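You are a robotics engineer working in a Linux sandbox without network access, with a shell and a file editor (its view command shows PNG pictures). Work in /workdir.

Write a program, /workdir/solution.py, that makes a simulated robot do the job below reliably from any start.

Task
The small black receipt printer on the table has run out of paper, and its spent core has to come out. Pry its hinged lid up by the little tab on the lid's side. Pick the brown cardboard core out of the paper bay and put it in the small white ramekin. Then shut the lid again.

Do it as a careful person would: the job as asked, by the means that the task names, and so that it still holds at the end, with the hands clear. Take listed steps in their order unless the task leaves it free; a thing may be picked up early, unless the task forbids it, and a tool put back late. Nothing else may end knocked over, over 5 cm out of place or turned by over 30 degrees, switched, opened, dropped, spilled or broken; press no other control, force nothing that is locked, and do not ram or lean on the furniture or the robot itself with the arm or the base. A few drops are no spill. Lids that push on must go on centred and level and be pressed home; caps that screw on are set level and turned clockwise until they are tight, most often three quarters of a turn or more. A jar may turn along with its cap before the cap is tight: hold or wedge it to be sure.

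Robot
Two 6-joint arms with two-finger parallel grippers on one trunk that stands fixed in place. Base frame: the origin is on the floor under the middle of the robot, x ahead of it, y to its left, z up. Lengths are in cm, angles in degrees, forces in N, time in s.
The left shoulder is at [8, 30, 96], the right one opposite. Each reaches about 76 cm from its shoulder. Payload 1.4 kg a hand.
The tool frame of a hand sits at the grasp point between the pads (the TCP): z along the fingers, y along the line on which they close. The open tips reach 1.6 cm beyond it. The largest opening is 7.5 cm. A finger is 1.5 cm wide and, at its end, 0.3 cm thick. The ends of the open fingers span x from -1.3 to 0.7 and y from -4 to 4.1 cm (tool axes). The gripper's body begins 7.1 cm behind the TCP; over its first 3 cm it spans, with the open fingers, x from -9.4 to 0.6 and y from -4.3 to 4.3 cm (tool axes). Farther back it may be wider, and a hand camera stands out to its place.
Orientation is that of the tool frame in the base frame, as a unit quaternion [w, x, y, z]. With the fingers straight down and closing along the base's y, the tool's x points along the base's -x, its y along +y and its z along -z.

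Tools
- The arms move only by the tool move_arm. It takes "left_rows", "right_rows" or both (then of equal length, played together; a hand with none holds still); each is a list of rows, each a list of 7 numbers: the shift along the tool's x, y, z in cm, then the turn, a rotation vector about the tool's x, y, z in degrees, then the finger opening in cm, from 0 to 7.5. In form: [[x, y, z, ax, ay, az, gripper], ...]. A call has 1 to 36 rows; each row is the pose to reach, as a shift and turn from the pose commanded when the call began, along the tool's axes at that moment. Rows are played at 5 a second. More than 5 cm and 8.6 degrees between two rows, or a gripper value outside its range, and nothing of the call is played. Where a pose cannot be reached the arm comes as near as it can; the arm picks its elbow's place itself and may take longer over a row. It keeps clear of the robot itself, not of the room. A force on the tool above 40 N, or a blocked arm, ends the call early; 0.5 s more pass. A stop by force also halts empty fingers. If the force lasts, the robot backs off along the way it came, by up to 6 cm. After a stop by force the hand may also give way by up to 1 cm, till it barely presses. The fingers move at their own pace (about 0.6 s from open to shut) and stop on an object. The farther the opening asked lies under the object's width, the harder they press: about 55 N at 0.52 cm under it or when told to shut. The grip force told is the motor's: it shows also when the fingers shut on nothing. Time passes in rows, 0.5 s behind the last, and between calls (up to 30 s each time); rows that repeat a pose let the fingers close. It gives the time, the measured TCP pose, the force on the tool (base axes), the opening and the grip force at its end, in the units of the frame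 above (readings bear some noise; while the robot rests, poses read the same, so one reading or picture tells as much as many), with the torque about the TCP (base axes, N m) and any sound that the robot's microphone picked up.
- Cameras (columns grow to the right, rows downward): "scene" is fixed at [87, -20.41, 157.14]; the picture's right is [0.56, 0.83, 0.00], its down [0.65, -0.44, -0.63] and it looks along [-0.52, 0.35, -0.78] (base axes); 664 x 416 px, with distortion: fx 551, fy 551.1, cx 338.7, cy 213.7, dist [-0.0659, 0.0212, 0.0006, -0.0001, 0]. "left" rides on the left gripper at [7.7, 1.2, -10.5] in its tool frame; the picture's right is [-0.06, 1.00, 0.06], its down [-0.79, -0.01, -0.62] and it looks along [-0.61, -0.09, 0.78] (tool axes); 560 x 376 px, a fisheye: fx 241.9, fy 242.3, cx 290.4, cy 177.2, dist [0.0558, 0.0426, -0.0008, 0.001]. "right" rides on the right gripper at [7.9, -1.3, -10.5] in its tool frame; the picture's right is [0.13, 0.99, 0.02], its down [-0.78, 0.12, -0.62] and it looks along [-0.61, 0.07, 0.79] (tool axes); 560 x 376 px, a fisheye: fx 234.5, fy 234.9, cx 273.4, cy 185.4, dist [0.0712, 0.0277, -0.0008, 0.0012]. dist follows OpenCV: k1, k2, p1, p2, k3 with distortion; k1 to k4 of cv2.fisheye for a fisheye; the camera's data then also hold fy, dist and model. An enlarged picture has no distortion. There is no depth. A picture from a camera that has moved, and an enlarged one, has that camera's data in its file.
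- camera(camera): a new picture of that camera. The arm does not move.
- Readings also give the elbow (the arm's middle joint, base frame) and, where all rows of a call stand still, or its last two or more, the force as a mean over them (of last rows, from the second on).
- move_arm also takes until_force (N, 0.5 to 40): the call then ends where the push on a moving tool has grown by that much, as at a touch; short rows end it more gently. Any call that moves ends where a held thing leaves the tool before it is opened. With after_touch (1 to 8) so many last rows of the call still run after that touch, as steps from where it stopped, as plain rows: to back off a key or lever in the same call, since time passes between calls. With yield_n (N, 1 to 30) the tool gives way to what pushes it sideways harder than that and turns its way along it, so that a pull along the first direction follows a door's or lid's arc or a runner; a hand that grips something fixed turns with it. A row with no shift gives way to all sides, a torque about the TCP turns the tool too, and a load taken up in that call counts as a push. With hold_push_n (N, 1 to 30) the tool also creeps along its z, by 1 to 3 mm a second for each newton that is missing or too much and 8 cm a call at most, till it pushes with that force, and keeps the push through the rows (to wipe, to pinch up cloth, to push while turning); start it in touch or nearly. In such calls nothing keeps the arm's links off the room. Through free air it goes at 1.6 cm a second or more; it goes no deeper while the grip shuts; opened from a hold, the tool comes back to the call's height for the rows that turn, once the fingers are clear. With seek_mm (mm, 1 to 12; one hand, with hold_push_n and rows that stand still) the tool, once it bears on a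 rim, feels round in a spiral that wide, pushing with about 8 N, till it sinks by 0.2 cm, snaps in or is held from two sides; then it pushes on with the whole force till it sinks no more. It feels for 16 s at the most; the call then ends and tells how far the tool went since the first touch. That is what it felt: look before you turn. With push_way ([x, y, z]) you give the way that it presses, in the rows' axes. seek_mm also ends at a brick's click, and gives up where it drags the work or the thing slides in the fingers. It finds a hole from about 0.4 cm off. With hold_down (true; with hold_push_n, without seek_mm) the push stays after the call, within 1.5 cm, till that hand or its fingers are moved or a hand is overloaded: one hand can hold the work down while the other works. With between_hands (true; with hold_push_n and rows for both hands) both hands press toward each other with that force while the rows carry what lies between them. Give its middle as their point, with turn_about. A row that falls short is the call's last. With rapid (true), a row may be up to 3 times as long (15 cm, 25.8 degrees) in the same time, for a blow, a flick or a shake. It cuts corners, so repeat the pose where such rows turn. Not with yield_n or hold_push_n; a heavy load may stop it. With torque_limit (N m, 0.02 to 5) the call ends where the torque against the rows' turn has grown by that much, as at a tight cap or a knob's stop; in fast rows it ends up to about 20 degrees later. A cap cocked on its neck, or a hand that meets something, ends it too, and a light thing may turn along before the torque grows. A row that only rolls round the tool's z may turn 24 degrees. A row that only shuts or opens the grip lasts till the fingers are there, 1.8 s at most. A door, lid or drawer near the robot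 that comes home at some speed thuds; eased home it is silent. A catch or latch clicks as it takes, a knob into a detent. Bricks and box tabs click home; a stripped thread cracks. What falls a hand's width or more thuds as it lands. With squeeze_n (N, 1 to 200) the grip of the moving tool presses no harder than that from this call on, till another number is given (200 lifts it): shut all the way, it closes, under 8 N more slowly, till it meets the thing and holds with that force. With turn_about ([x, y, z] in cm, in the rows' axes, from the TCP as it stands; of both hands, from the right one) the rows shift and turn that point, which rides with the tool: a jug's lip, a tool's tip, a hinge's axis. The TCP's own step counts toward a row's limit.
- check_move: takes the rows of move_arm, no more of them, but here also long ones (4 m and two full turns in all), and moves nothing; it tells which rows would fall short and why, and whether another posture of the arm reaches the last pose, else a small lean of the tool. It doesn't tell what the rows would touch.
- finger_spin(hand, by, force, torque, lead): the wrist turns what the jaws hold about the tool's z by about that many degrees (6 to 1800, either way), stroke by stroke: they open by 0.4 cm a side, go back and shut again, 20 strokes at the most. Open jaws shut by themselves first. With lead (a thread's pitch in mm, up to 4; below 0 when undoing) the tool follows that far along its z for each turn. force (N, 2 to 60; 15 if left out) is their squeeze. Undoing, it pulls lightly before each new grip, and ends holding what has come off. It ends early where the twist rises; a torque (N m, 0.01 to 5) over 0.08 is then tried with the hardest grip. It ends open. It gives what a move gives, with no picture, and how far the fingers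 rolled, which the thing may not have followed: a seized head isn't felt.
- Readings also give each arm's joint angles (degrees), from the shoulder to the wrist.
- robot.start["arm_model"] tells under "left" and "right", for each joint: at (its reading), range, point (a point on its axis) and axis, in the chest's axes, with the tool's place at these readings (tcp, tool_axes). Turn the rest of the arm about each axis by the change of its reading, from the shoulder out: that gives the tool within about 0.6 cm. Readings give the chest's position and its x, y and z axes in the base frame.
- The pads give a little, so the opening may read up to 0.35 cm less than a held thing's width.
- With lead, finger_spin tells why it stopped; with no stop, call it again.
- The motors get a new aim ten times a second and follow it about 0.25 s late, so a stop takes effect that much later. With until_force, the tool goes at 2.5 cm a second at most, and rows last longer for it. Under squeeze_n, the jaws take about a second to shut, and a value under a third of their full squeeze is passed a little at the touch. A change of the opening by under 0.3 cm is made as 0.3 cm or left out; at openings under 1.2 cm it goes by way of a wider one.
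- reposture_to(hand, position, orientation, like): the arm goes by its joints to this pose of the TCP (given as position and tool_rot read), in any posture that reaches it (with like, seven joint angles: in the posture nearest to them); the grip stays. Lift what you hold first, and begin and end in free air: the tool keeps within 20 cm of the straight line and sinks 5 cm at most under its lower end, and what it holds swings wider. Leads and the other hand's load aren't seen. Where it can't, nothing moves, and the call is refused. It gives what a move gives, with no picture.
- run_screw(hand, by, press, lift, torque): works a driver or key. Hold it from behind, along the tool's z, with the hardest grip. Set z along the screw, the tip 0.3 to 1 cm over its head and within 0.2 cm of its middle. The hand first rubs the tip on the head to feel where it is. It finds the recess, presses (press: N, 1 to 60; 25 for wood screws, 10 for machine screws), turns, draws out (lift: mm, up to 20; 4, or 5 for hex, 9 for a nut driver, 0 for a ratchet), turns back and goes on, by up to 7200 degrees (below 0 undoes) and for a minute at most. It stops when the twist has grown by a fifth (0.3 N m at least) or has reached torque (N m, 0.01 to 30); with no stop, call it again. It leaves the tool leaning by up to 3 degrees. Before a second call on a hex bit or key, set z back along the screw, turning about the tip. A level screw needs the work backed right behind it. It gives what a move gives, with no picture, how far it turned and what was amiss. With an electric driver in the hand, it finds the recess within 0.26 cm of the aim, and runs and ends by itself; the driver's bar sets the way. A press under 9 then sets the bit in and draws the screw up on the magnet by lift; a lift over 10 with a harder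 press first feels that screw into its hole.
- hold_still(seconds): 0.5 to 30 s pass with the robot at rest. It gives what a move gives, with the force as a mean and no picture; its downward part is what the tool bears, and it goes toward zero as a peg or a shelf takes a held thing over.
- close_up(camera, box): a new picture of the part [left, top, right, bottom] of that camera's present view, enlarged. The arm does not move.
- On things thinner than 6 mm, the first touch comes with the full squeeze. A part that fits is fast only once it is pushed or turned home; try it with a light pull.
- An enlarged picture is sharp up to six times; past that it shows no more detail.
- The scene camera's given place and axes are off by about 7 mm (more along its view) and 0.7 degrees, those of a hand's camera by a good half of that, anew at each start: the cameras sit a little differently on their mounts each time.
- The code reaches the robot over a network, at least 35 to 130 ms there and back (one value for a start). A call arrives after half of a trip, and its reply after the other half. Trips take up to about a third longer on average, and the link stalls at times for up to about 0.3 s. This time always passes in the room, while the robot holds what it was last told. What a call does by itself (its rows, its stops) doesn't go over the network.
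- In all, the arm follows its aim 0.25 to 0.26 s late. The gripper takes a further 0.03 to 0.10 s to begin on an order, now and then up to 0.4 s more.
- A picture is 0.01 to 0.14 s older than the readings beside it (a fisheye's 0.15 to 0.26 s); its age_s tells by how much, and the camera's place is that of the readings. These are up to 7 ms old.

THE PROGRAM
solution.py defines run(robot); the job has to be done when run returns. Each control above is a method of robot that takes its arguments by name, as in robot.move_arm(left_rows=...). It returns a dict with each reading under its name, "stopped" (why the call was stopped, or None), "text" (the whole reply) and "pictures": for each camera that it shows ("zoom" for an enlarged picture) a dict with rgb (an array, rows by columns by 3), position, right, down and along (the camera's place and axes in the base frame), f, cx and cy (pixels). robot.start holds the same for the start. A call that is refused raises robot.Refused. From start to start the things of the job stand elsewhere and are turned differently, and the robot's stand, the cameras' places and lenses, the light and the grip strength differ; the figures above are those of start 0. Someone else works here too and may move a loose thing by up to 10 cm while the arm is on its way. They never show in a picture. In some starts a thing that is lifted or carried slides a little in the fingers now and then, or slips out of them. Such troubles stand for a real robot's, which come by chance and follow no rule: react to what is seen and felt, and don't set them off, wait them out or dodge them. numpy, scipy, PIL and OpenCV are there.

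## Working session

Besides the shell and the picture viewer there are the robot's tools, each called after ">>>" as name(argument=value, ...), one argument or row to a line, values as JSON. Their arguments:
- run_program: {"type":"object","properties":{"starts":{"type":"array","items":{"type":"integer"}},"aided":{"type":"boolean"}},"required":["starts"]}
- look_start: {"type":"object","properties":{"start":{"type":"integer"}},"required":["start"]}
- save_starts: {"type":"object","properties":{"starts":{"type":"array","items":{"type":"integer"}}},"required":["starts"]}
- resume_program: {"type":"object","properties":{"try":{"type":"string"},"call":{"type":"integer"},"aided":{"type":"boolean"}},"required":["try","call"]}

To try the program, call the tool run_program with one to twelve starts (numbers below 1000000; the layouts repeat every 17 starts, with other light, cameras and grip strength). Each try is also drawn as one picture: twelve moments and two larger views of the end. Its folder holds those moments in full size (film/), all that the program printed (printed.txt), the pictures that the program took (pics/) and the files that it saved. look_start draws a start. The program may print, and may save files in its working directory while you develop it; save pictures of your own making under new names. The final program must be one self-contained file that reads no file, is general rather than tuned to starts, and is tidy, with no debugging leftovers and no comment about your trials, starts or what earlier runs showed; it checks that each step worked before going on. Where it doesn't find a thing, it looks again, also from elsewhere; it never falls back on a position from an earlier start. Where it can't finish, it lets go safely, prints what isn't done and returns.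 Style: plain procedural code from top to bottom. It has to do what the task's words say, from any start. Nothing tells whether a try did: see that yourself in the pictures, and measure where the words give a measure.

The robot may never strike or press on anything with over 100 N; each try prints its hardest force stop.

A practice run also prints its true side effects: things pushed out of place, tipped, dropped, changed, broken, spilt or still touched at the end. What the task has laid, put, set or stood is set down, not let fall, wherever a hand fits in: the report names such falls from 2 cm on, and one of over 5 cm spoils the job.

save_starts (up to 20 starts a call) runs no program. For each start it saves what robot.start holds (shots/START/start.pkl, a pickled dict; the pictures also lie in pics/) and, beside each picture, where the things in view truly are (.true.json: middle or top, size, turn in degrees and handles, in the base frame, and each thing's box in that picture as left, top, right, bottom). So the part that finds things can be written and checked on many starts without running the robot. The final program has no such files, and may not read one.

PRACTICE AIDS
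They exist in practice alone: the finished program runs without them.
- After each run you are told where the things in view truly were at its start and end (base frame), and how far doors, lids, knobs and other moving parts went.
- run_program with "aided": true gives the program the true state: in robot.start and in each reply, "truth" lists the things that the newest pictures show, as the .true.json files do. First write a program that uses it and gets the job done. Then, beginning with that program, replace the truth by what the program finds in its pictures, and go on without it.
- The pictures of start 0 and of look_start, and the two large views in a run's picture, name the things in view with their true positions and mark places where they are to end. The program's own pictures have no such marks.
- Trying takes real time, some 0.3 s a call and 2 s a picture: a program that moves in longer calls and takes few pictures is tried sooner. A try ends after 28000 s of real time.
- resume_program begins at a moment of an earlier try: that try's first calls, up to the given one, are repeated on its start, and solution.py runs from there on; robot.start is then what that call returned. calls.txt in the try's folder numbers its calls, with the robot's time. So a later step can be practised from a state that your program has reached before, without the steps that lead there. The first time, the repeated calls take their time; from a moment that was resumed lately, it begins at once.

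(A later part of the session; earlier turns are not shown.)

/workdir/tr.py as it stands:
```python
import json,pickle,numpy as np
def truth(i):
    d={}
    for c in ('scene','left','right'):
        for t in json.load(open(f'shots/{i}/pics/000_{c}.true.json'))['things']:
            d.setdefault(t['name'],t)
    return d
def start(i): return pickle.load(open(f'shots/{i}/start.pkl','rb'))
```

>>> run_program(
  starts=[7,14,11],
  aided=true,
)

```text
start 7: the program ran to its end; ended at 2 s after 7 calls; force stops 0; side effects: none; picture: runs/002_start7/film.png
truly, at the start (base frame, cm): receipt printer lid middle [58.8, -8.5, 85.4], turned to -0.0 degrees (shut 0.0, open 95.0); ramekin middle [64.4, 10.1, 76.3], turned 62.0 degrees; receipt printer plug middle [55.2, -25.1, 76.6], turned 138.0 degrees; fork middle [57.4, -25.6, 74.7], turned -40.0 degrees; napkin middle [58.5, -26.1, 74.4], its own corners [[47.6, -29.8, 74.4], [55.8, -37.0, 74.4], [69.0, -22.3, 74.4], [60.8, -15.1, 74.4]], 100% lying open; receipt printer cord middle [57.2, -18.9, 76.1]; napkin middle [63.7, 31.3, 74.4], its own corners [[74.6, 35.0, 74.4], [66.4, 42.1, 74.4], [53.3, 27.4, 74.4], [61.4, 20.3, 74.4]], 100% lying open; receipt printer middle [56.4, -6.5, 80.3], turned -130.0 degrees; receipt printer feed button middle [49.3, -0.6, 81.3], slid to -0.0 (shut 0.0, open 0.2); table lantern middle [79.1, -19.1, 81.1], turned 140.0 degrees; leather chair middle [32.4, -40.5, 50.1], turned -40.0 degrees
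truly, at the end (base frame, cm): receipt printer lid middle [58.8, -8.5, 85.4], turned to -0.0 degrees (shut 0.0, open 95.0); ramekin middle [64.4, 10.1, 76.3], turned 62.0 degrees; receipt printer plug middle [55.2, -25.1, 76.6], turned 138.0 degrees; fork middle [57.4, -25.6, 74.7], turned -40.0 degrees; napkin middle [58.5, -26.1, 74.4], its own corners [[47.6, -29.8, 74.4], [55.8, -37.0, 74.4], [69.0, -22.3, 74.4], [60.8, -15.1, 74.4]], 100% lying open; receipt printer cord middle [57.2, -18.9, 76.1]; napkin middle [63.7, 31.3, 74.4], its own corners [[74.6, 35.0, 74.4], [66.4, 42.1, 74.4], [53.3, 27.4, 74.4], [61.4, 20.3, 74.4]], 100% lying open; receipt printer middle [56.4, -6.5, 80.3], turned -130.0 degrees; receipt printer feed button middle [49.3, -0.6, 81.3], slid to -0.0 (shut 0.0, open 0.2); table lantern middle [79.1, -19.1, 81.1], turned 140.0 degrees; leather chair middle [32.4, -40.5, 50.1], turned -40.0 degrees
truly, parts that move: receipt printer lid turns from 0 (shut) to 95 (open) degrees: -0 at the start, -0 to -0 on the way, -0 at the end; receipt printer feed button slides from 0 (shut) to 2 (open) mm: -0 at the start, -0 to -0 on the way, -0 at the end
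ght_joint angles', 'right_elbow', "left joints allow a turn about the tool's z of", 'chest position', 'chest axes', 'truth', 'pictures']) dict_keys([])
{'stopped': None, 'text': 'left hand would fall short: row 1 (row 1: joint 4 at its end (1 is at the shoulder); short by 49.4 cm and 0.0 degrees; no clear posture reaches the last pose from here)', 'left hand would fall short': 'row 1 (row 1: joint 4 at its end (1 is at the shoulder); short by 49.4 cm and 0.0 degrees; no clear posture reaches the last pose from here)', 'truth': [{'name': 'receipt printer lid', 'centre': [58.8, -8.5, 85.4], 'handles': [[60.4, -1.0, 85.7]], 'moves': 'turns', 'axis': [0.64, 0.76, 0.0], 'pivot': [63.4, -12.5, 84.6], 'now': -0.0, 'shut_open': [0.0, 95.0]}, {'name': 'ramekin', 'centre': [64.4, 10.1, 76.3], 'size': [7.6, 7.6, 3.9], 'yaw': 62.0, 'tilt': 0, 'foot_top_z': [74.4, 78.3]}, {'name': 'receipt printer plug', 'centre': [55.2, -25.1, 76.6], 'size': [3.6, 4.0, 4.3], 'yaw': 138.0, 'tilt': 2, 'foot_top_z': [74.4, 78.8]}, {'name': 'fork', 'centre': [57.4, -25.6, 74.7], 'size': [2.4, 19.5, 0.4], 'yaw': -40.0, 'tilt': 0, 'foot_top_z': [74.5, 74.9]}, {'name': 'napkin', 'centre': [58.5, -26.1, 74.4], 'corners': [[55.8, -37.0, 74.4], [69.0, -22.3, 74.4], [60.8, -15.1, 74.4], [47.6, -29.8, 74.4]], 'top_z': 74.4, 'own_corners': [[47.6, -29.8, 74.4], [55.8, -37.0, 74.4], [69.0, -22.3, 74.4], [60.8, -15.1, 74.4]], 'lies_open': 1.0}, {'name': 'receipt printer cord', 'centre': [57.2, -18.9, 76.1], 'corners': [[53.4, -18.5, 74.7], [57.3, -22.8, 77.6], [60.8, -18.9, 77.8], [56.9, -15.3, 75.6]], 'top_z': 77.8}, {'name': 'napkin', 'centre': [63.7, 31.3, 74.4], 'corners': [[61.4, 20.3, 74.4], [74.6, 35.0, 74.4], [66.4, 42.1, 74.4], [53.3, 27.4, 74.4]], 'top_z': 74.5, 'own_corners': [[74.6, 35.0, 74.4], [66.4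, 42.1, 74.4], [53.3, 27.4, 74.4], [61.4, 20.3, 74.4]], 'lies_open': 1.0}, {'name': 'receipt printer', 'centre': [56.4, -6.5, 80.3], 'size': [12.5, 18.0, 11.8], 'yaw': -130.0, 'tilt': 0, 'foot_top_z': [74.4, 86.2]}, {'name': 'receipt printer feed button', 'centre': [49.3, -0.6, 81.3], 'handles': [[49.2, -0.5, 81.3]], 'moves': 'slides', 'axis': [0.76, -0.64, 0.0], 'now': -0.0, 'shut_open': [0.0, 0.2]}, {'name': 'table lantern', 'centre': [79.1, -19.1, 81.1], 'size': [6.2, 6.2, 13.4], 'yaw': 140.0, 'tilt': 0, 'foot_top_z': [74.4, 87.8]}, {'name': 'leather chair', 'centre': [32.4, -40.5, 50.1], 'size': [37.9, 58.8, 101.5], 'yaw': -40.0, 'tilt': 0, 'foot_top_z': [-0.6, 100.9]}], 'pictures': {}}

start 14: the program ran to its end; ended at 2 s after 7 calls; force stops 0; side effects: none; picture: runs/002_start14/film.png
truly, at the start (base frame, cm): receipt printer lid middle [60.1, -5.7, 86.2], turned to -0.0 degrees (shut 0.0, open 95.0); spent roll core middle [60.0, -5.7, 80.2], turned -179.0 degrees; ramekin middle [51.4, 10.2, 77.3], turned 145.0 degrees; napkin middle [37.5, 27.4, 75.3], its own corners [[43.1, 37.4, 75.3], [32.3, 37.3, 75.3], [32.2, 17.6, 75.3], [43.0, 17.6, 75.3]], 100% lying open; receipt printer feed button middle [47.7, -6.0, 82.2], slid to -0.0 (shut 0.0, open 0.2); receipt printer middle [57.0, -5.8, 81.1], turned -89.0 degrees; receipt printer plug middle [68.4, -20.5, 77.4], turned 179.0 degrees; receipt printer cord middle [65.8, -14.6, 77.0]; fork middle [70.3, -19.5, 75.5], turned 1.0 degrees; napkin middle [71.5, -19.1, 75.3], its own corners [[65.9, -29.1, 75.3], [76.7, -29.0, 75.3], [76.8, -9.3, 75.3], [66.0, -9.3, 75.2]], 100% lying open
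truly, at the end (base frame, cm): receipt printer lid middle [60.1, -5.7, 86.2], turned to -0.0 degrees (shut 0.0, open 95.0); spent roll core middle [60.0, -5.7, 80.2], turned -179.0 degrees; ramekin middle [51.4, 10.2, 77.3], turned 145.0 degrees; napkin middle [37.5, 27.4, 75.3], its own corners [[43.1, 37.4, 75.3], [32.3, 37.3, 75.3], [32.2, 17.6, 75.3], [43.0, 17.6, 75.3]], 100% lying open; receipt printer feed button middle [47.7, -6.0, 82.2], slid to -0.0 (shut 0.0, open 0.2); receipt printer middle [57.0, -5.8, 81.1], turned -89.0 degrees; receipt printer plug middle [68.4, -20.5, 77.4], turned 179.0 degrees; receipt printer cord middle [65.8, -14.6, 77.0]; fork middle [70.3, -19.5, 75.5], turned 1.0 degrees; napkin middle [71.5, -19.1, 75.3], its own corners [[65.9, -29.1, 75.3], [76.7, -29.0, 75.3], [76.8, -9.3, 75.3], [66.0, -9.3, 75.2]], 100% lying open
truly, parts that move: receipt printer lid turns from 0 (shut) to 95 (open) degrees: -0 at the start, -0 to -0 on the way, -0 at the end; receipt printer feed button slides from 0 (shut) to 2 (open) mm: -0 at the start, -0 to -0 on the way, -0 at the end
s', 'left_elbow', 'right_position', 'right_tool_rot', 'right_force', 'right_mean force', 'right_torque', 'right_finger_gap', 'right_finger_force', 'right_joint angles', 'right_elbow', "left joints allow a turn about the tool's z of", 'chest position', 'chest axes', 'truth', 'pictures']) dict_keys([])
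{'stopped': None, 'text': 'left hand would fall short: row 1 (row 1: joint 4 at its end (1 is at the shoulder); short by 49.5 cm and 0.0 degrees; no clear posture reaches the last pose from here)', 'left hand would fall short': 'row 1 (row 1: joint 4 at its end (1 is at the shoulder); short by 49.5 cm and 0.0 degrees; no clear posture reaches the last pose from here)', 'truth': [{'name': 'receipt printer lid', 'centre': [60.1, -5.7, 86.2], 'handles': [[56.3, 1.0, 86.5]], 'moves': 'turns', 'axis': [-0.02, 1.0, 0.0], 'pivot': [66.2, -5.6, 85.5], 'now': -0.0, 'shut_open': [0.0, 95.0]}, {'name': 'spent roll core', 'centre': [60.0, -5.7, 80.2], 'size': [2.3, 2.3, 7.8], 'yaw': -179.0, 'tilt': 0, 'foot_top_z': [76.2, 84.1]}, {'name': 'ramekin', 'centre': [51.4, 10.2, 77.3], 'size': [8.4, 8.4, 4.2], 'yaw': 145.0, 'tilt': 0, 'foot_top_z': [75.2, 79.4]}, {'name': 'napkin', 'centre': [37.5, 27.4, 75.3], 'corners': [[43.0, 17.6, 75.3], [43.1, 37.4, 75.3], [32.3, 37.3, 75.3], [32.2, 17.6, 75.3]], 'top_z': 75.4, 'own_corners': [[43.1, 37.4, 75.3], [32.3, 37.3, 75.3], [32.2, 17.6, 75.3], [43.0, 17.6, 75.3]], 'lies_open': 1.0}, {'name': 'receipt printer feed button', 'centre': [47.7, -6.0, 82.2], 'handles': [[47.6, -6.0, 82.2]], 'moves': 'slides', 'axis': [1.0, 0.02, 0.0], 'now': -0.0, 'shut_open': [0.0, 0.2]}, {'name': 'receipt printer', 'centre': [57.0, -5.8, 81.1], 'size': [12.5, 18.0, 11.8], 'yaw': -89.0, 'tilt': 0, 'foot_top_z': [75.2, 87.1]}, {'name': 'receipt printer plug', 'centre': [68.4, -20.5, 77.4], 'size': [3.6, 4.0, 4.3], 'yaw': 179.0, 'tilt': 2, 'foot_top_z': [75.2, 79.7]}, {'name': 'receipt printer cord', 'centre': [65.8, -14.6, 77.0], 'corners': [[62.7, -16.8, 75.5], [68.4, -17.4, 78.4], [68.5, -12.1, 78.7], [63.1, -12.1, 76.5]], 'top_z': 78.7}, {'name': 'fork', 'centre':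 [70.3, -19.5, 75.5], 'size': [2.4, 19.5, 0.4], 'yaw': 1.0, 'tilt': 0, 'foot_top_z': [75.3, 75.7]}, {'name': 'napkin', 'centre': [71.5, -19.1, 75.3], 'corners': [[76.7, -29.0, 75.3], [76.8, -9.3, 75.3], [66.0, -9.3, 75.2], [65.9, -29.1, 75.3]], 'top_z': 75.3, 'own_corners': [[65.9, -29.1, 75.3], [76.7, -29.0, 75.3], [76.8, -9.3, 75.3], [66.0, -9.3, 75.2]], 'lies_open': 1.0}], 'pictures': {}}

start 11: the program ran to its end; ended at 2 s after 7 calls; force stops 0; side effects: none; picture: runs/002_start11/film.png
truly, at the start (base frame, cm): receipt printer lid middle [64.1, 1.3, 86.5], turned to -0.0 degrees (shut 0.0, open 95.0); ramekin middle [48.2, 8.0, 77.5], turned -53.0 degrees; napkin middle [25.5, 11.9, 75.6], its own corners [[23.3, 23.2, 75.6], [15.1, 16.2, 75.6], [27.7, 1.0, 75.6], [36.0, 8.1, 75.6]], 100% lying open; receipt printer feed button middle [54.9, -7.0, 82.5], slid to -0.0 (shut 0.0, open 0.2); napkin middle [66.7, 43.8, 75.6], its own corners [[64.5, 55.1, 75.6], [56.3, 48.1, 75.6], [68.9, 32.9, 75.6], [77.2, 40.0, 75.6]], 100% lying open; receipt printer middle [61.8, -0.8, 81.4], turned -49.0 degrees; fork middle [67.7, 45.2, 75.8], turned -136.0 degrees; table lantern middle [77.5, 19.9, 82.2], turned -138.0 degrees
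truly, at the end (base frame, cm): receipt printer lid middle [64.1, 1.3, 86.5], turned to -0.0 degrees (shut 0.0, open 95.0); ramekin middle [48.2, 8.0, 77.5], turned -53.0 degrees; receipt printer feed button middle [54.9, -7.0, 82.5], slid to -0.0 (shut 0.0, open 0.2); napkin middle [25.5, 11.9, 75.6], its own corners [[23.3, 23.2, 75.6], [15.1, 16.2, 75.6], [27.7, 1.0, 75.6], [36.0, 8.1, 75.6]], 100% lying open; receipt printer middle [61.8, -0.8, 81.4], turned -49.0 degrees; napkin middle [66.7, 43.8, 75.6], its own corners [[64.5, 55.1, 75.6], [56.3, 48.1, 75.6], [68.9, 32.9, 75.6], [77.2, 40.0, 75.6]], 100% lying open; fork middle [67.7, 45.2, 75.8], turned -136.0 degrees; table lantern middle [77.5, 19.9, 82.2], turned -138.0 degrees
truly, parts that move: receipt printer lid turns from 0 (shut) to 95 (open) degrees: -0 at the start, -0 to -0 on the way, -0 at the end; receipt printer feed button slides from 0 (shut) to 2 (open) mm: -0 at the start, -0 to -0 on the way, -0 at the end
allow a turn about the tool's z of: [120.0, -120.0]
chest position: [-0.0, -0.0, 96.0]
chest axes: [[1.0, 0.0, 0.0], [0.0, 1.0, 0.0], [0.0, 0.0, 1.0]] dict_keys(['stopped', 'text', 'clock', 'left_position', 'left_tool_rot', 'left_force', 'left_mean force', 'left_torque', 'left_finger_gap', 'left_finger_force', 'left_joint angles', 'left_elbow', 'right_position', 'right_tool_rot', 'right_force', 'right_mean force', 'right_torque', 'right_finger_gap', 'right_finger_force', 'right_joint angles', 'right_elbow', "left joints allow a turn about the tool's z of", 'chest position', 'chest axes', 'truth', 'pictures']) dict_keys([])
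{'stopped': None, 'text': 'left hand would fall short: row 1 (row 1: joint 4 at its end (1 is at the shoulder); short by 50.6 cm and 0.0 degrees; no clear posture reaches the last pose from here)', 'left hand would fall short': 'row 1 (row 1: joint 4 at its end (1 is at the shoulder); short by 50.6 cm and 0.0 degrees; no clear posture reaches the last pose from here)', 'truth': [{'name': 'receipt printer lid', 'centre': [64.1, 1.3, 86.5], 'handles': [[56.9, 3.9, 86.8]], 'moves': 'turns', 'axis': [-0.66, 0.75, 0.0], 'pivot': [68.7, 5.3, 85.7], 'now': -0.0, 'shut_open': [0.0, 95.0]}, {'name': 'ramekin', 'centre': [48.2, 8.0, 77.5], 'size': [7.9, 7.9, 4.0], 'yaw': -53.0, 'tilt': 0, 'foot_top_z': [75.5, 79.5]}, {'name': 'receipt printer feed button', 'centre': [54.9, -7.0, 82.5], 'handles': [[54.7, -7.1, 82.5]], 'moves': 'slides', 'axis': [0.75, 0.66, 0.0], 'now': -0.0, 'shut_open': [0.0, 0.2]}, {'name': 'napkin', 'centre': [25.5, 11.9, 75.6], 'corners': [[36.0, 8.1, 75.6], [23.3, 23.2, 75.6], [15.1, 16.2, 75.6], [27.7, 1.0, 75.6]], 'top_z': 75.6, 'own_corners': [[23.3, 23.2, 75.6], [15.1, 16.2, 75.6], [27.7, 1.0, 75.6], [36.0, 8.1, 75.6]], 'lies_open': 1.0}, {'name': 'receipt printer', 'centre': [61.8, -0.8, 81.4], 'size': [12.5, 18.0, 11.8], 'yaw': -49.0, 'tilt': 0, 'foot_top_z': [75.5, 87.4]}, {'name': 'napkin', 'centre': [66.7, 43.8, 75.6], 'corners': [[77.2, 40.0, 75.6], [64.5, 55.1, 75.6], [56.3, 48.1, 75.6], [68.9, 32.9, 75.6]], 'top_z': 75.6, 'own_corners': [[64.5, 55.1, 75.6], [56.3, 48.1, 75.6], [68.9, 32.9, 75.6], [77.2, 40.0, 75.6]], 'lies_open': 1.0}, {'name': 'fork', 'centre': [67.7, 45.2, 75.8], 'size': [2.4, 19.5, 0.4], 'yaw': -136.0, 'tilt': 0, 'foot_top_z': [75.6, 76.0]}, {'name': 'table lantern', 'centre': [77.5, 19.9, 82.2], 'size': [6.2, 6.2, 13.4], 'yaw':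 -138.0, 'tilt': 0, 'foot_top_z': [75.5, 88.9]}], 'pictures': {}}
```

```bash
cd /workdir && ls runs/002_start7/* ; cut -c1-700 runs/002_start7/printed.txt | grep -v "^\[{'name" ; cat runs/002_start7/calls.txt; python3 -c "
from tr import *
np.set_printoptions(precision=1,suppress=True)
for i in range(17):
    d=truth(i)
    p=d['receipt printer']
    a=np.radians(p['yaw']);R=np.array([[np.cos(a),-np.sin(a),0],[np.sin(a),np.cos(a),0],[0,0,1]])
    o=np.array(p['centre'][:2]+[p['foot_top_z'][0]])
    loc=lambda q:R.T@(np.array(q)-o)
    c=d.get('spent roll core')
    if c: print(i,loc(c['centre']),c)
"
```

```text
runs/002_start7/calls.txt
runs/002_start7/film.png
runs/002_start7/printed.txt
runs/002_start7/solution.py

runs/002_start7/film:
00_0s.png
01_0s.png
02_0s.png
03_0s.png
04_0s.png
05_0s.png
06_2s.png
07_2s.png
08_2s.png
09_2s.png
10_2s.png
11_2s.png

runs/002_start7/pics:
000_left.json
000_left.png
000_right.json
000_right.png
000_scene.json
000_scene.png
001_zoom.json
001_zoom.png
002_zoom.json
002_zoom.png
003_zoom.json
003_zoom.png
004_zoom.json
004_zoom.png
006_zoom.json
006_zoom.png
dict_keys(['stopped', 'text', 'clock', 'left_position', 'left_tool_rot', 'left_force', 'left_torque', 'left_finger_gap', 'left_finger_force', 'left_joint angles', 'left_elbow', 'right_position', 'right_tool_rot', 'right_force', 'right_torque', 'right_finger_gap', 'right_finger_force', 'right_joint angles', 'right_elbow', 'chest position', 'chest axes', 'truth', 'pictures', 'arm_model'])
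2.57 times; it has an f, cx and cy of its own
{'position': array([ 89.71,  51.87, 135.94]), 'right': array([-0.7663,  0.6425,  0.    ]), 'down': array([ 0.3611,  0.4306, -0.8272]), 'along': array([-0.5315, -0.6338, -0.5619]), 'f': 1250.4, 'cx': 508.0, 'cy': 77.2, 'age_s': 0.073, 'rgb': (415, 664, 3)}
2.20 times; it has an f, cx and cy of its own
{'position': array([31.43, 31.2 , 98.97]), 'right': array([0.0355, 0.9983, 0.0464]), 'down': array([ 0.7853, -0.0566,  0.6166]), 'along': array([ 0.6182,  0.0146, -0.786 ]), 'f': 503.7, 'cx': 235.0, 'cy': 376.8, 'age_s': 0.183, 'rgb': (560, 560, 3)}
clock: 1.6
left_position: [39.41, 30.36, 90.88]
left_tool_rot: [-0.007, 0.0, 1.0, 0.004]
left_force: [0.1, 0.6, -1.8]
left_mean force: [-0.03, -0.03, -2.67]
left_torque: [-0.03, -0.07, -0.01]
left_finger_gap: 0.0
left_finger_force: 40.7
left_joint angles: [-0.4, 25.6, 0.0, 89.4, 65.7, 90.4, -0.3]
left_elbow: [19.38, 30.11, 119.8]
right_position: [39.6, -30.14, 88.42]
right_tool_rot: [-0.002, 0.002, 1.0, 0.003]
right_force: [0.1, 0.7, -0.4]
right_mean force: [-0.28, 0.02, 0.21]
right_torque: [-0.01, -0.02, -0.01]
right_finger_gap: 7.49
right_finger_force: 0.0
right_joint angles: [-0.4, 26.8, 0.0, 93.4, 60.0, 89.6, -0.2]
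right_elbow: [19.9, -30.1, 119.59]
left joints allow a turn about the tool's z of: [120.0, -120.0]
chest position: [-0.0, 0.0, 95.98]
chest axes: [[1.0, 0.0, 0.0], [0.0, 1.0, 0.0], [0.0, 0.0, 1.0]] dict_keys(['stopped', 'text', 'clock', 'left_position', 'left_tool_rot', 'left_force', 'left_mean force', 'left_torque', 'left_finger_gap', 'left_finger_force', 'left_joint angles', 'left_elbow', 'right_position', 'right_tool_rot', 'right_force', 'right_mean force', 'right_torque', 'right_finger_gap', 'right_finger_force', 'right_joint angles', 'right_elbow', "left joints allow a turn about the tool's z of", 'chest position', 'chest axes', 'truth', 'pictures']) dict_keys([])
{'stopped': None, 'text': 'left hand would fall short: row 1 (row 1: joint 4 at its end (1 is at the shoulder); short by 49.4 cm and 0.0 degrees; no clear posture reaches the last pose from here)', 'left hand would fall short': 'row 1 (row 1: joint 4 at its end (1 is at the shoulder); short by 49.4 cm and 0.0 degrees; no clear posture reaches the last pose from here)', 'truth': [{'name': 'receipt printer lid', 'centre': [58.8, -8.5, 85.4], 'handles': [[60.4, -1.0, 85.7]], 'moves': 'turns', 'axis': [0.64, 0.76, 0.0], 'pivot': [63.4, -12.5, 84.6], 'now': -0.0, 'shut_open': [0.0, 95.0]}, {'name': 'ramekin', 'centre': [64.4, 10.1, 76.3], 'size': [7.6, 7.6, 3.9], 'yaw': 62.0, 'tilt': 0, 'foot_top
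1 0.1 s close_up
2 0.1 s close_up
3 0.2 s close_up
4 0.2 s close_up
5 1.6 s move_arm
6 1.6 s close_up
7 1.7 s check_move
1 [-0.1  3.   4.7] {'name': 'spent roll core', 'centre': [57.1, -12.1, 79.0], 'size': [2.3, 2.3, 7.4], 'yaw': 177.0, 'tilt': 0, 'foot_top_z': [75.3, 82.7]}
2 [-0.1  3.   4.8] {'name': 'spent roll core', 'centre': [61.0, -15.8, 79.9], 'size': [2.1, 2.1, 7.4], 'yaw': 177.0, 'tilt': 0, 'foot_top_z': [76.2, 83.6]}
5 [-0.1  3.   4.7] {'name': 'spent roll core', 'centre': [62.5, -1.0, 79.5], 'size': [2.1, 2.1, 7.2], 'yaw': -176.0, 'tilt': 0, 'foot_top_z': [75.8, 83.1]}
6 [-0.   3.   5.3] {'name': 'spent roll core', 'centre': [60.2, -13.1, 80.4], 'size': [2.1, 2.1, 8.3], 'yaw': 176.0, 'tilt': 0, 'foot_top_z': [76.2, 84.5]}
8 [-0.  3.  5.] {'name': 'spent roll core', 'centre': [59.1, -5.1, 80.2], 'size': [2.1, 2.1, 7.9], 'yaw': 174.0, 'tilt': 0, 'foot_top_z': [76.3, 84.2]}
9 [-0.   3.   4.9] {'name': 'spent roll core', 'centre': [60.7, -12.0, 78.9], 'size': [2.2, 2.2, 7.7], 'yaw': 176.0, 'tilt': 0, 'foot_top_z': [75.0, 82.7]}
10 [0.  3.  4.8] {'name': 'spent roll core', 'centre': [60.4, -5.6, 79.5], 'size': [2.1, 2.1, 7.6], 'yaw': 175.0, 'tilt': 0, 'foot_top_z': [75.7, 83.3]}
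12 [-0.1  3.   4.8] {'name': 'spent roll core', 'centre': [59.8, -11.9, 80.8], 'size': [2.2, 2.2, 7.6], 'yaw': 175.0, 'tilt': 0, 'foot_top_z': [77.0, 84.6]}
13 [-0.   3.   5.2] {'name': 'spent roll core', 'centre': [58.8, -8.6, 80.9], 'size': [2.1, 2.1, 8.3], 'yaw': 174.0, 'tilt': 0, 'foot_top_z': [76.8, 85.1]}
14 [-0.  3.  5.] {'name': 'spent roll core', 'centre': [60.0, -5.7, 80.2], 'size': [2.3, 2.3, 7.8], 'yaw': -179.0, 'tilt': 0, 'foot_top_z': [76.2, 84.1]}
15 [-0.   3.   4.7] {'name': 'spent roll core', 'centre': [57.4, -15.1, 79.2], 'size': [2.2, 2.2, 7.2], 'yaw': 174.0, 'tilt': 0, 'foot_top_z': [75.5, 82.8]}
```

View /workdir/runs/002_start7/film.png

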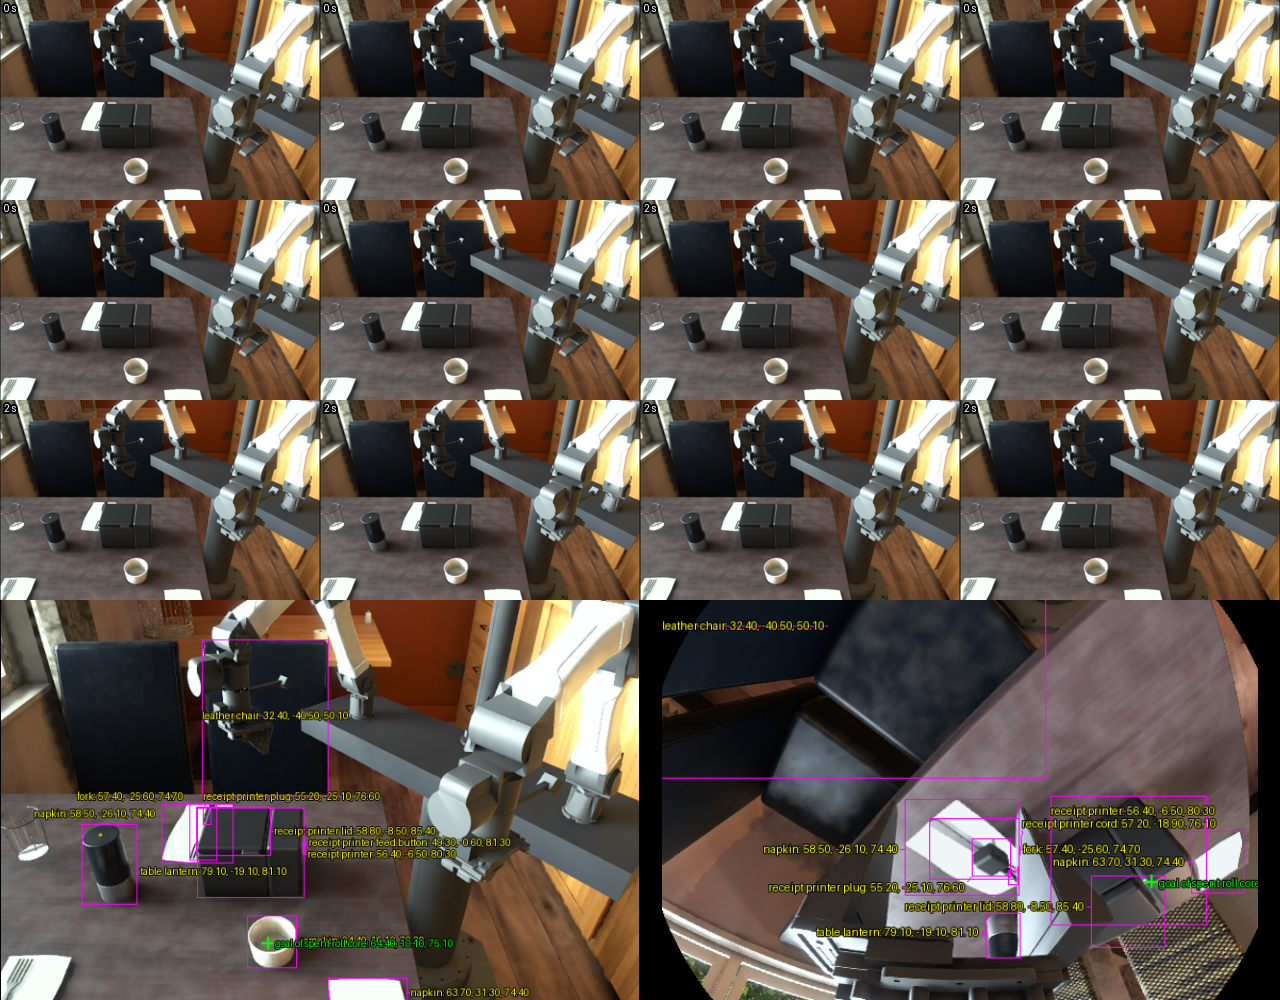

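```bash
cd /workdir && cat > mont.py <<'E'
import sys,numpy as np
from PIL import Image,ImageDraw
def mont(files,out,cols=3,gamma=1.0,size=None):
    ims=[Image.open(f).convert('RGB') if isinstance(f,str) else Image.fromarray(f) for f in files]
    if size: ims=[i.resize((size,int(i.height*size/i.width))) for i in ims]
    w=max(i.width for i in ims);h=max(i.height for i in ims)
    rows=(len(ims)+cols-1)//cols
    W=Image.new('RGB',(w*cols,h*rows))
    for j,im in enumerate(ims):
        if gamma!=1: im=Image.fromarray((255*(np.array(im)/255.)**gamma).astype(np.uint8))
        if isinstance(files[j],str): ImageDraw.Draw(im).text((2,2),'/'.join(files[j].split('/')[-3::2]),fill=(255,255,0))
        W.paste(im,(w*(j%cols),h*(j//cols)))
    W.save(out)
if __name__=='__main__':
    mont(sys.argv[5:],sys.argv[1],int(sys.argv[2]),float(sys.argv[3]),int(sys.argv[4]))
E
python3 mont.py v/a.png 3 0.6 0 runs/002_start{7,14,11}/pics/001_zoom.png runs/002_start{7,14,11}/pics/003_zoom.png runs/002_start11/pics/002_zoom.png runs/002_start14/pics/00{4,6}_zoom.png
```

```text
(no output)
```

View /workdir/v/a.png

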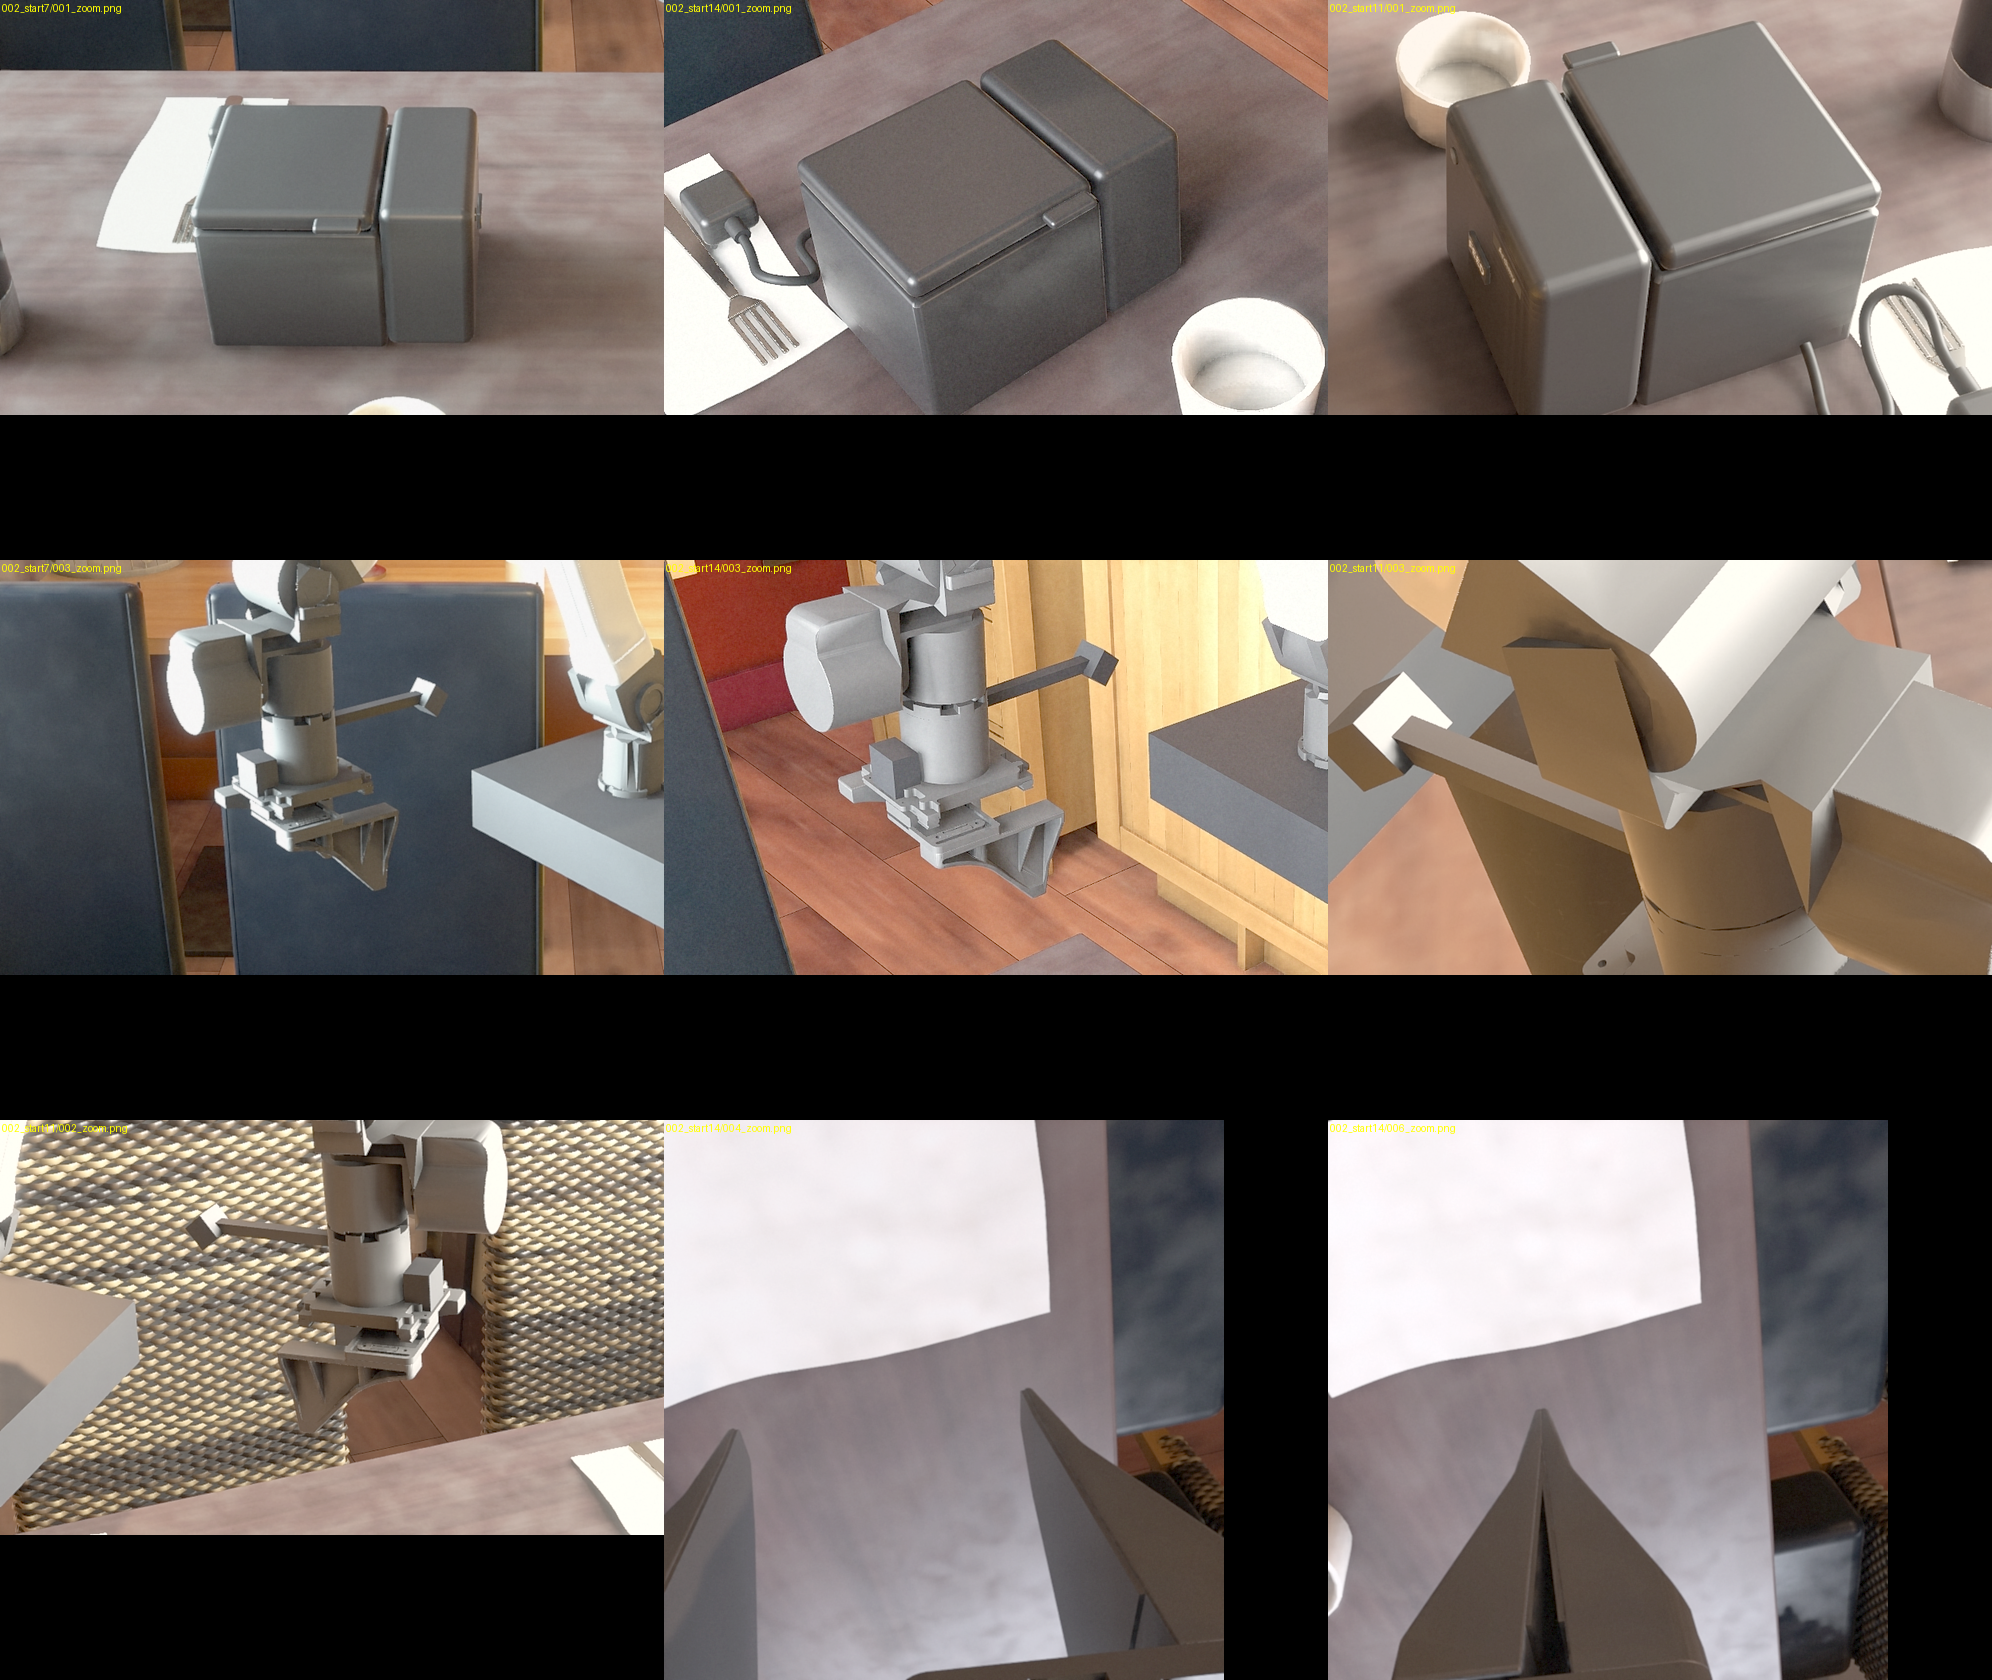

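>>> save_starts(
  starts=[17,18,19,20,21,22,23,24,25,26,27,28,29,30,31,32,33,34,37,41],
)

```text
shots/17: start.pkl, pics/000_scene.true.json, pics/000_right.true.json, pics/000_left.true.json
shots/18: start.pkl, pics/000_scene.true.json, pics/000_right.true.json, pics/000_left.true.json
shots/19: start.pkl, pics/000_scene.true.json, pics/000_right.true.json, pics/000_left.true.json
shots/20: start.pkl, pics/000_scene.true.json, pics/000_right.true.json, pics/000_left.true.json
shots/21: start.pkl, pics/000_scene.true.json, pics/000_right.true.json, pics/000_left.true.json
shots/22: start.pkl, pics/000_scene.true.json, pics/000_right.true.json, pics/000_left.true.json
shots/23: start.pkl, pics/000_scene.true.json, pics/000_right.true.json, pics/000_left.true.json
shots/24: start.pkl, pics/000_scene.true.json, pics/000_right.true.json, pics/000_left.true.json
shots/25: start.pkl, pics/000_scene.true.json, pics/000_right.true.json, pics/000_left.true.json
shots/26: start.pkl, pics/000_scene.true.json, pics/000_right.true.json, pics/000_left.true.json
shots/27: start.pkl, pics/000_scene.true.json, pics/000_right.true.json, pics/000_left.true.json
shots/28: start.pkl, pics/000_scene.true.json, pics/000_right.true.json, pics/000_left.true.json
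shots/29: start.pkl, pics/000_scene.true.json, pics/000_right.true.json, pics/000_left.true.json
shots/30: start.pkl, pics/000_scene.true.json, pics/000_right.true.json, pics/000_left.true.json
shots/31: start.pkl, pics/000_scene.true.json, pics/000_right.true.json, pics/000_left.true.json
shots/32: start.pkl, pics/000_scene.true.json, pics/000_right.true.json, pics/000_left.true.json
shots/33: start.pkl, pics/000_scene.true.json, pics/000_right.true.json, pics/000_left.true.json
shots/34: start.pkl, pics/000_scene.true.json, pics/000_right.true.json, pics/000_left.true.json
shots/37: start.pkl, pics/000_scene.true.json, pics/000_right.true.json, pics/000_left.true.json
shots/41: start.pkl, pics/000_scene.true.json, pics/000_right.true.json, pics/000_left.true.json
```

```bash
cd /workdir && python3 -c "
from tr import *
np.set_printoptions(precision=1,suppress=True)
for i in list(range(17,35))+[37,41]:
    d=truth(i);s=start(i)
    p=d['receipt printer'];l=d['receipt printer lid'];r=d['ramekin']
    a=np.radians(p['yaw']);R=np.array([[np.cos(a),-np.sin(a),0],[np.sin(a),np.cos(a),0],[0,0,1]])
    o=np.array(p['centre'][:2]+[p['foot_top_z'][0]])
    loc=lambda q:R.T@(np.array(q)-o)
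    c=d.get('spent roll core')
    print(i,i%17,p['centre'],p['size'],p['yaw'],'h',loc(l['handles'][0]),l['now'],'ram',r['size'],loc(r['centre']),'cam',s['pictures']['scene']['position'],s['pictures']['scene']['f'], (loc(c['centre']),c['size'],c['tilt']) if c else None)
"; python3 mont.py v/a.png 4 1 500 shots/{17,18,19,20,21,22,23,24,25,26,27,28,29,30,31,32,33,34,37,41}/pics/000_scene.png
```

```text
17 0 [61.1, -1.8, 80.6] [12.5, 18.0, 11.8] -50.0 h [-6.8 -0.5 11.4] -0.0 ram [8.5, 8.5, 4.5] [-17.2 -10.    2.3] cam [ 92.2  11.4 156.3] 533.7 None
18 1 [54.1, -12.0, 80.2] [12.5, 18.0, 11.8] -93.0 h [-6.9 -0.5 11.3] -0.0 ram [8.4, 8.4, 4.4] [-14.3   8.3   2.2] cam [ 87.8  62.1 182.6] 545.5 (array([-0.1,  3. ,  4.7]), [2.3, 2.3, 7.4], 0)
19 2 [58.0, -15.7, 81.1] [12.5, 18.0, 11.8] -93.0 h [-6.9 -0.6 11.3] -0.0 ram [8.6, 8.6, 4.0] [-22.6  -5.6   2. ] cam [ 10.8 -32.  158.4] 540.1 (array([-0.1,  3. ,  4.8]), [2.1, 2.1, 7.4], 0)
20 3 [56.6, -11.9, 80.0] [12.5, 18.0, 11.8] -132.0 h [-6.8 -0.5 11.3] -0.0 ram [8.4, 8.4, 4.4] [-17.9 -11.1   2.2] cam [109.1  21.9 134.7] 486.8 None
21 4 [60.3, -12.5, 80.0] [12.5, 18.0, 11.8] -88.0 h [-6.8 -0.5 11.3] -0.0 ram [8.1, 8.1, 4.1] [-12.2 -10.7   2. ] cam [ 86.6 -39.2 149.9] 562.1 None
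22 5 [59.5, -1.3, 80.7] [12.5, 18.0, 11.8] -86.0 h [-6.9 -0.5 11.3] -0.0 ram [7.5, 7.5, 4.5] [-16.3   3.9   2.2] cam [103.   46.8 135.9] 497.0 None
23 6 [57.2, -12.9, 81.1] [12.5, 18.0, 11.8] -94.0 h [-6.8 -0.5 11.4] -0.0 ram [8.3, 8.3, 4.1] [-12.5  -0.6   2.1] cam [121.   23.6 183.5] 562.1 (array([-0. ,  3. ,  5.3]), [2.1, 2.1, 8.3], 0)
24 7 [56.4, -6.5, 80.3] [12.5, 18.0, 11.8] -130.0 h [-6.8 -0.5 11.3] -0.0 ram [7.6, 7.6, 3.9] [-17.9  -4.5   1.9] cam [ 77.5 -40.7 157.2] 540.1 None
25 8 [56.1, -4.8, 81.2] [12.5, 18.0, 11.8] -96.0 h [-6.8 -0.5 11.4] -0.0 ram [8.6, 8.6, 4.0] [-15.6   1.4   2. ] cam [ 72.9  44.7 157. ] 562.1 (array([-0.,  3.,  5.]), [2.1, 2.1, 7.9], 0)
26 9 [57.7, -11.8, 79.9] [12.5, 18.0, 11.8] -94.0 h [-6.8 -0.6 11.3] -0.0 ram [8.3, 8.3, 4.2] [-21.8   5.9   2.1] cam [115.3 -15.3 139.5] 540.1 (array([-0. ,  3. ,  4.9]), [2.2, 2.2, 7.7], 0)
27 10 [57.4, -5.3, 80.6] [12.5, 18.0, 11.8] -95.0 h [-6.8 -0.5 11.3] -0.0 ram [7.7, 7.7, 4.2] [-17.5   5.2   2.1] cam [143.9  20.9 157.9] 551.0 None
28 11 [61.8, -0.8, 81.4] [12.5, 18.0, 11.8] -49.0 h [-6.8 -0.6 11.3] -0.0 ram [7.9, 7.9, 4.0] [-15.6  -4.5   2. ] cam [ 80.4  54.  142. ] 562.1 None
29 12 [56.8, -11.7, 81.9] [12.5, 18.0, 11.8] -95.0 h [-6.8 -0.6 11.3] -0.0 ram [7.5, 7.5, 4.2] [-16.5  -1.5   2. ] cam [ 76.   50.8 151.9] 573.4 (array([-0.1,  3. ,  4.8]), [2.2, 2.2, 7.6], 0)
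30 13 [55.8, -8.3, 81.7] [12.5, 18.0, 11.8] -96.0 h [-6.8 -0.5 11.4] -0.0 ram [8.0, 8.0, 4.6] [-18.3 -11.9   2.3] cam [ 91.7 -35.6 146.5] 540.1 (array([-0. ,  3. ,  5.2]), [2.1, 2.1, 8.3], 0)
31 14 [57.0, -5.8, 81.1] [12.5, 18.0, 11.8] -89.0 h [-6.8 -0.6 11.3] -0.0 ram [8.4, 8.4, 4.2] [-16.1  -5.3   2.1] cam [107.3  14.  143.5] 545.5 (array([-0.,  3.,  5.]), [2.3, 2.3, 7.8], 0)
32 15 [54.4, -14.8, 80.4] [12.5, 18.0, 11.8] -96.0 h [-6.8 -0.5 11.3] -0.0 ram [7.8, 7.8, 4.2] [-14.6   6.6   2.1] cam [110.  -17.3 142.9] 556.5 (array([-0. ,  3. ,  4.7]), [2.2, 2.2, 7.2], 0)
33 16 [54.4, -9.2, 80.0] [12.5, 18.0, 11.8] -89.0 h [-6.8 -0.5 11.4] -0.0 ram [8.3, 8.3, 3.9] [-14.9  -4.5   2. ] cam [103.5  -4.4 144.5] 540.1 None
34 0 [61.1, -1.8, 80.6] [12.5, 18.0, 11.8] -50.0 h [-6.8 -0.5 11.4] -0.0 ram [8.5, 8.5, 4.5] [-17.2 -10.    2.3] cam [ 99.4 -13.8 147.6] 529.5 None
37 3 [56.6, -11.9, 80.0] [12.5, 18.0, 11.8] -132.0 h [-6.8 -0.5 11.3] -0.0 ram [8.4, 8.4, 4.4] [-17.9 -11.1   2.2] cam [ 86.5 -29.  157.7] 562.1 None
41 7 [56.4, -6.5, 80.3] [12.5, 18.0, 11.8] -130.0 h [-6.8 -0.5 11.3] -0.0 ram [7.6, 7.6, 3.9] [-17.9  -4.5   1.9] cam [ 17.7 -63.5 189.2] 529.5 None
```

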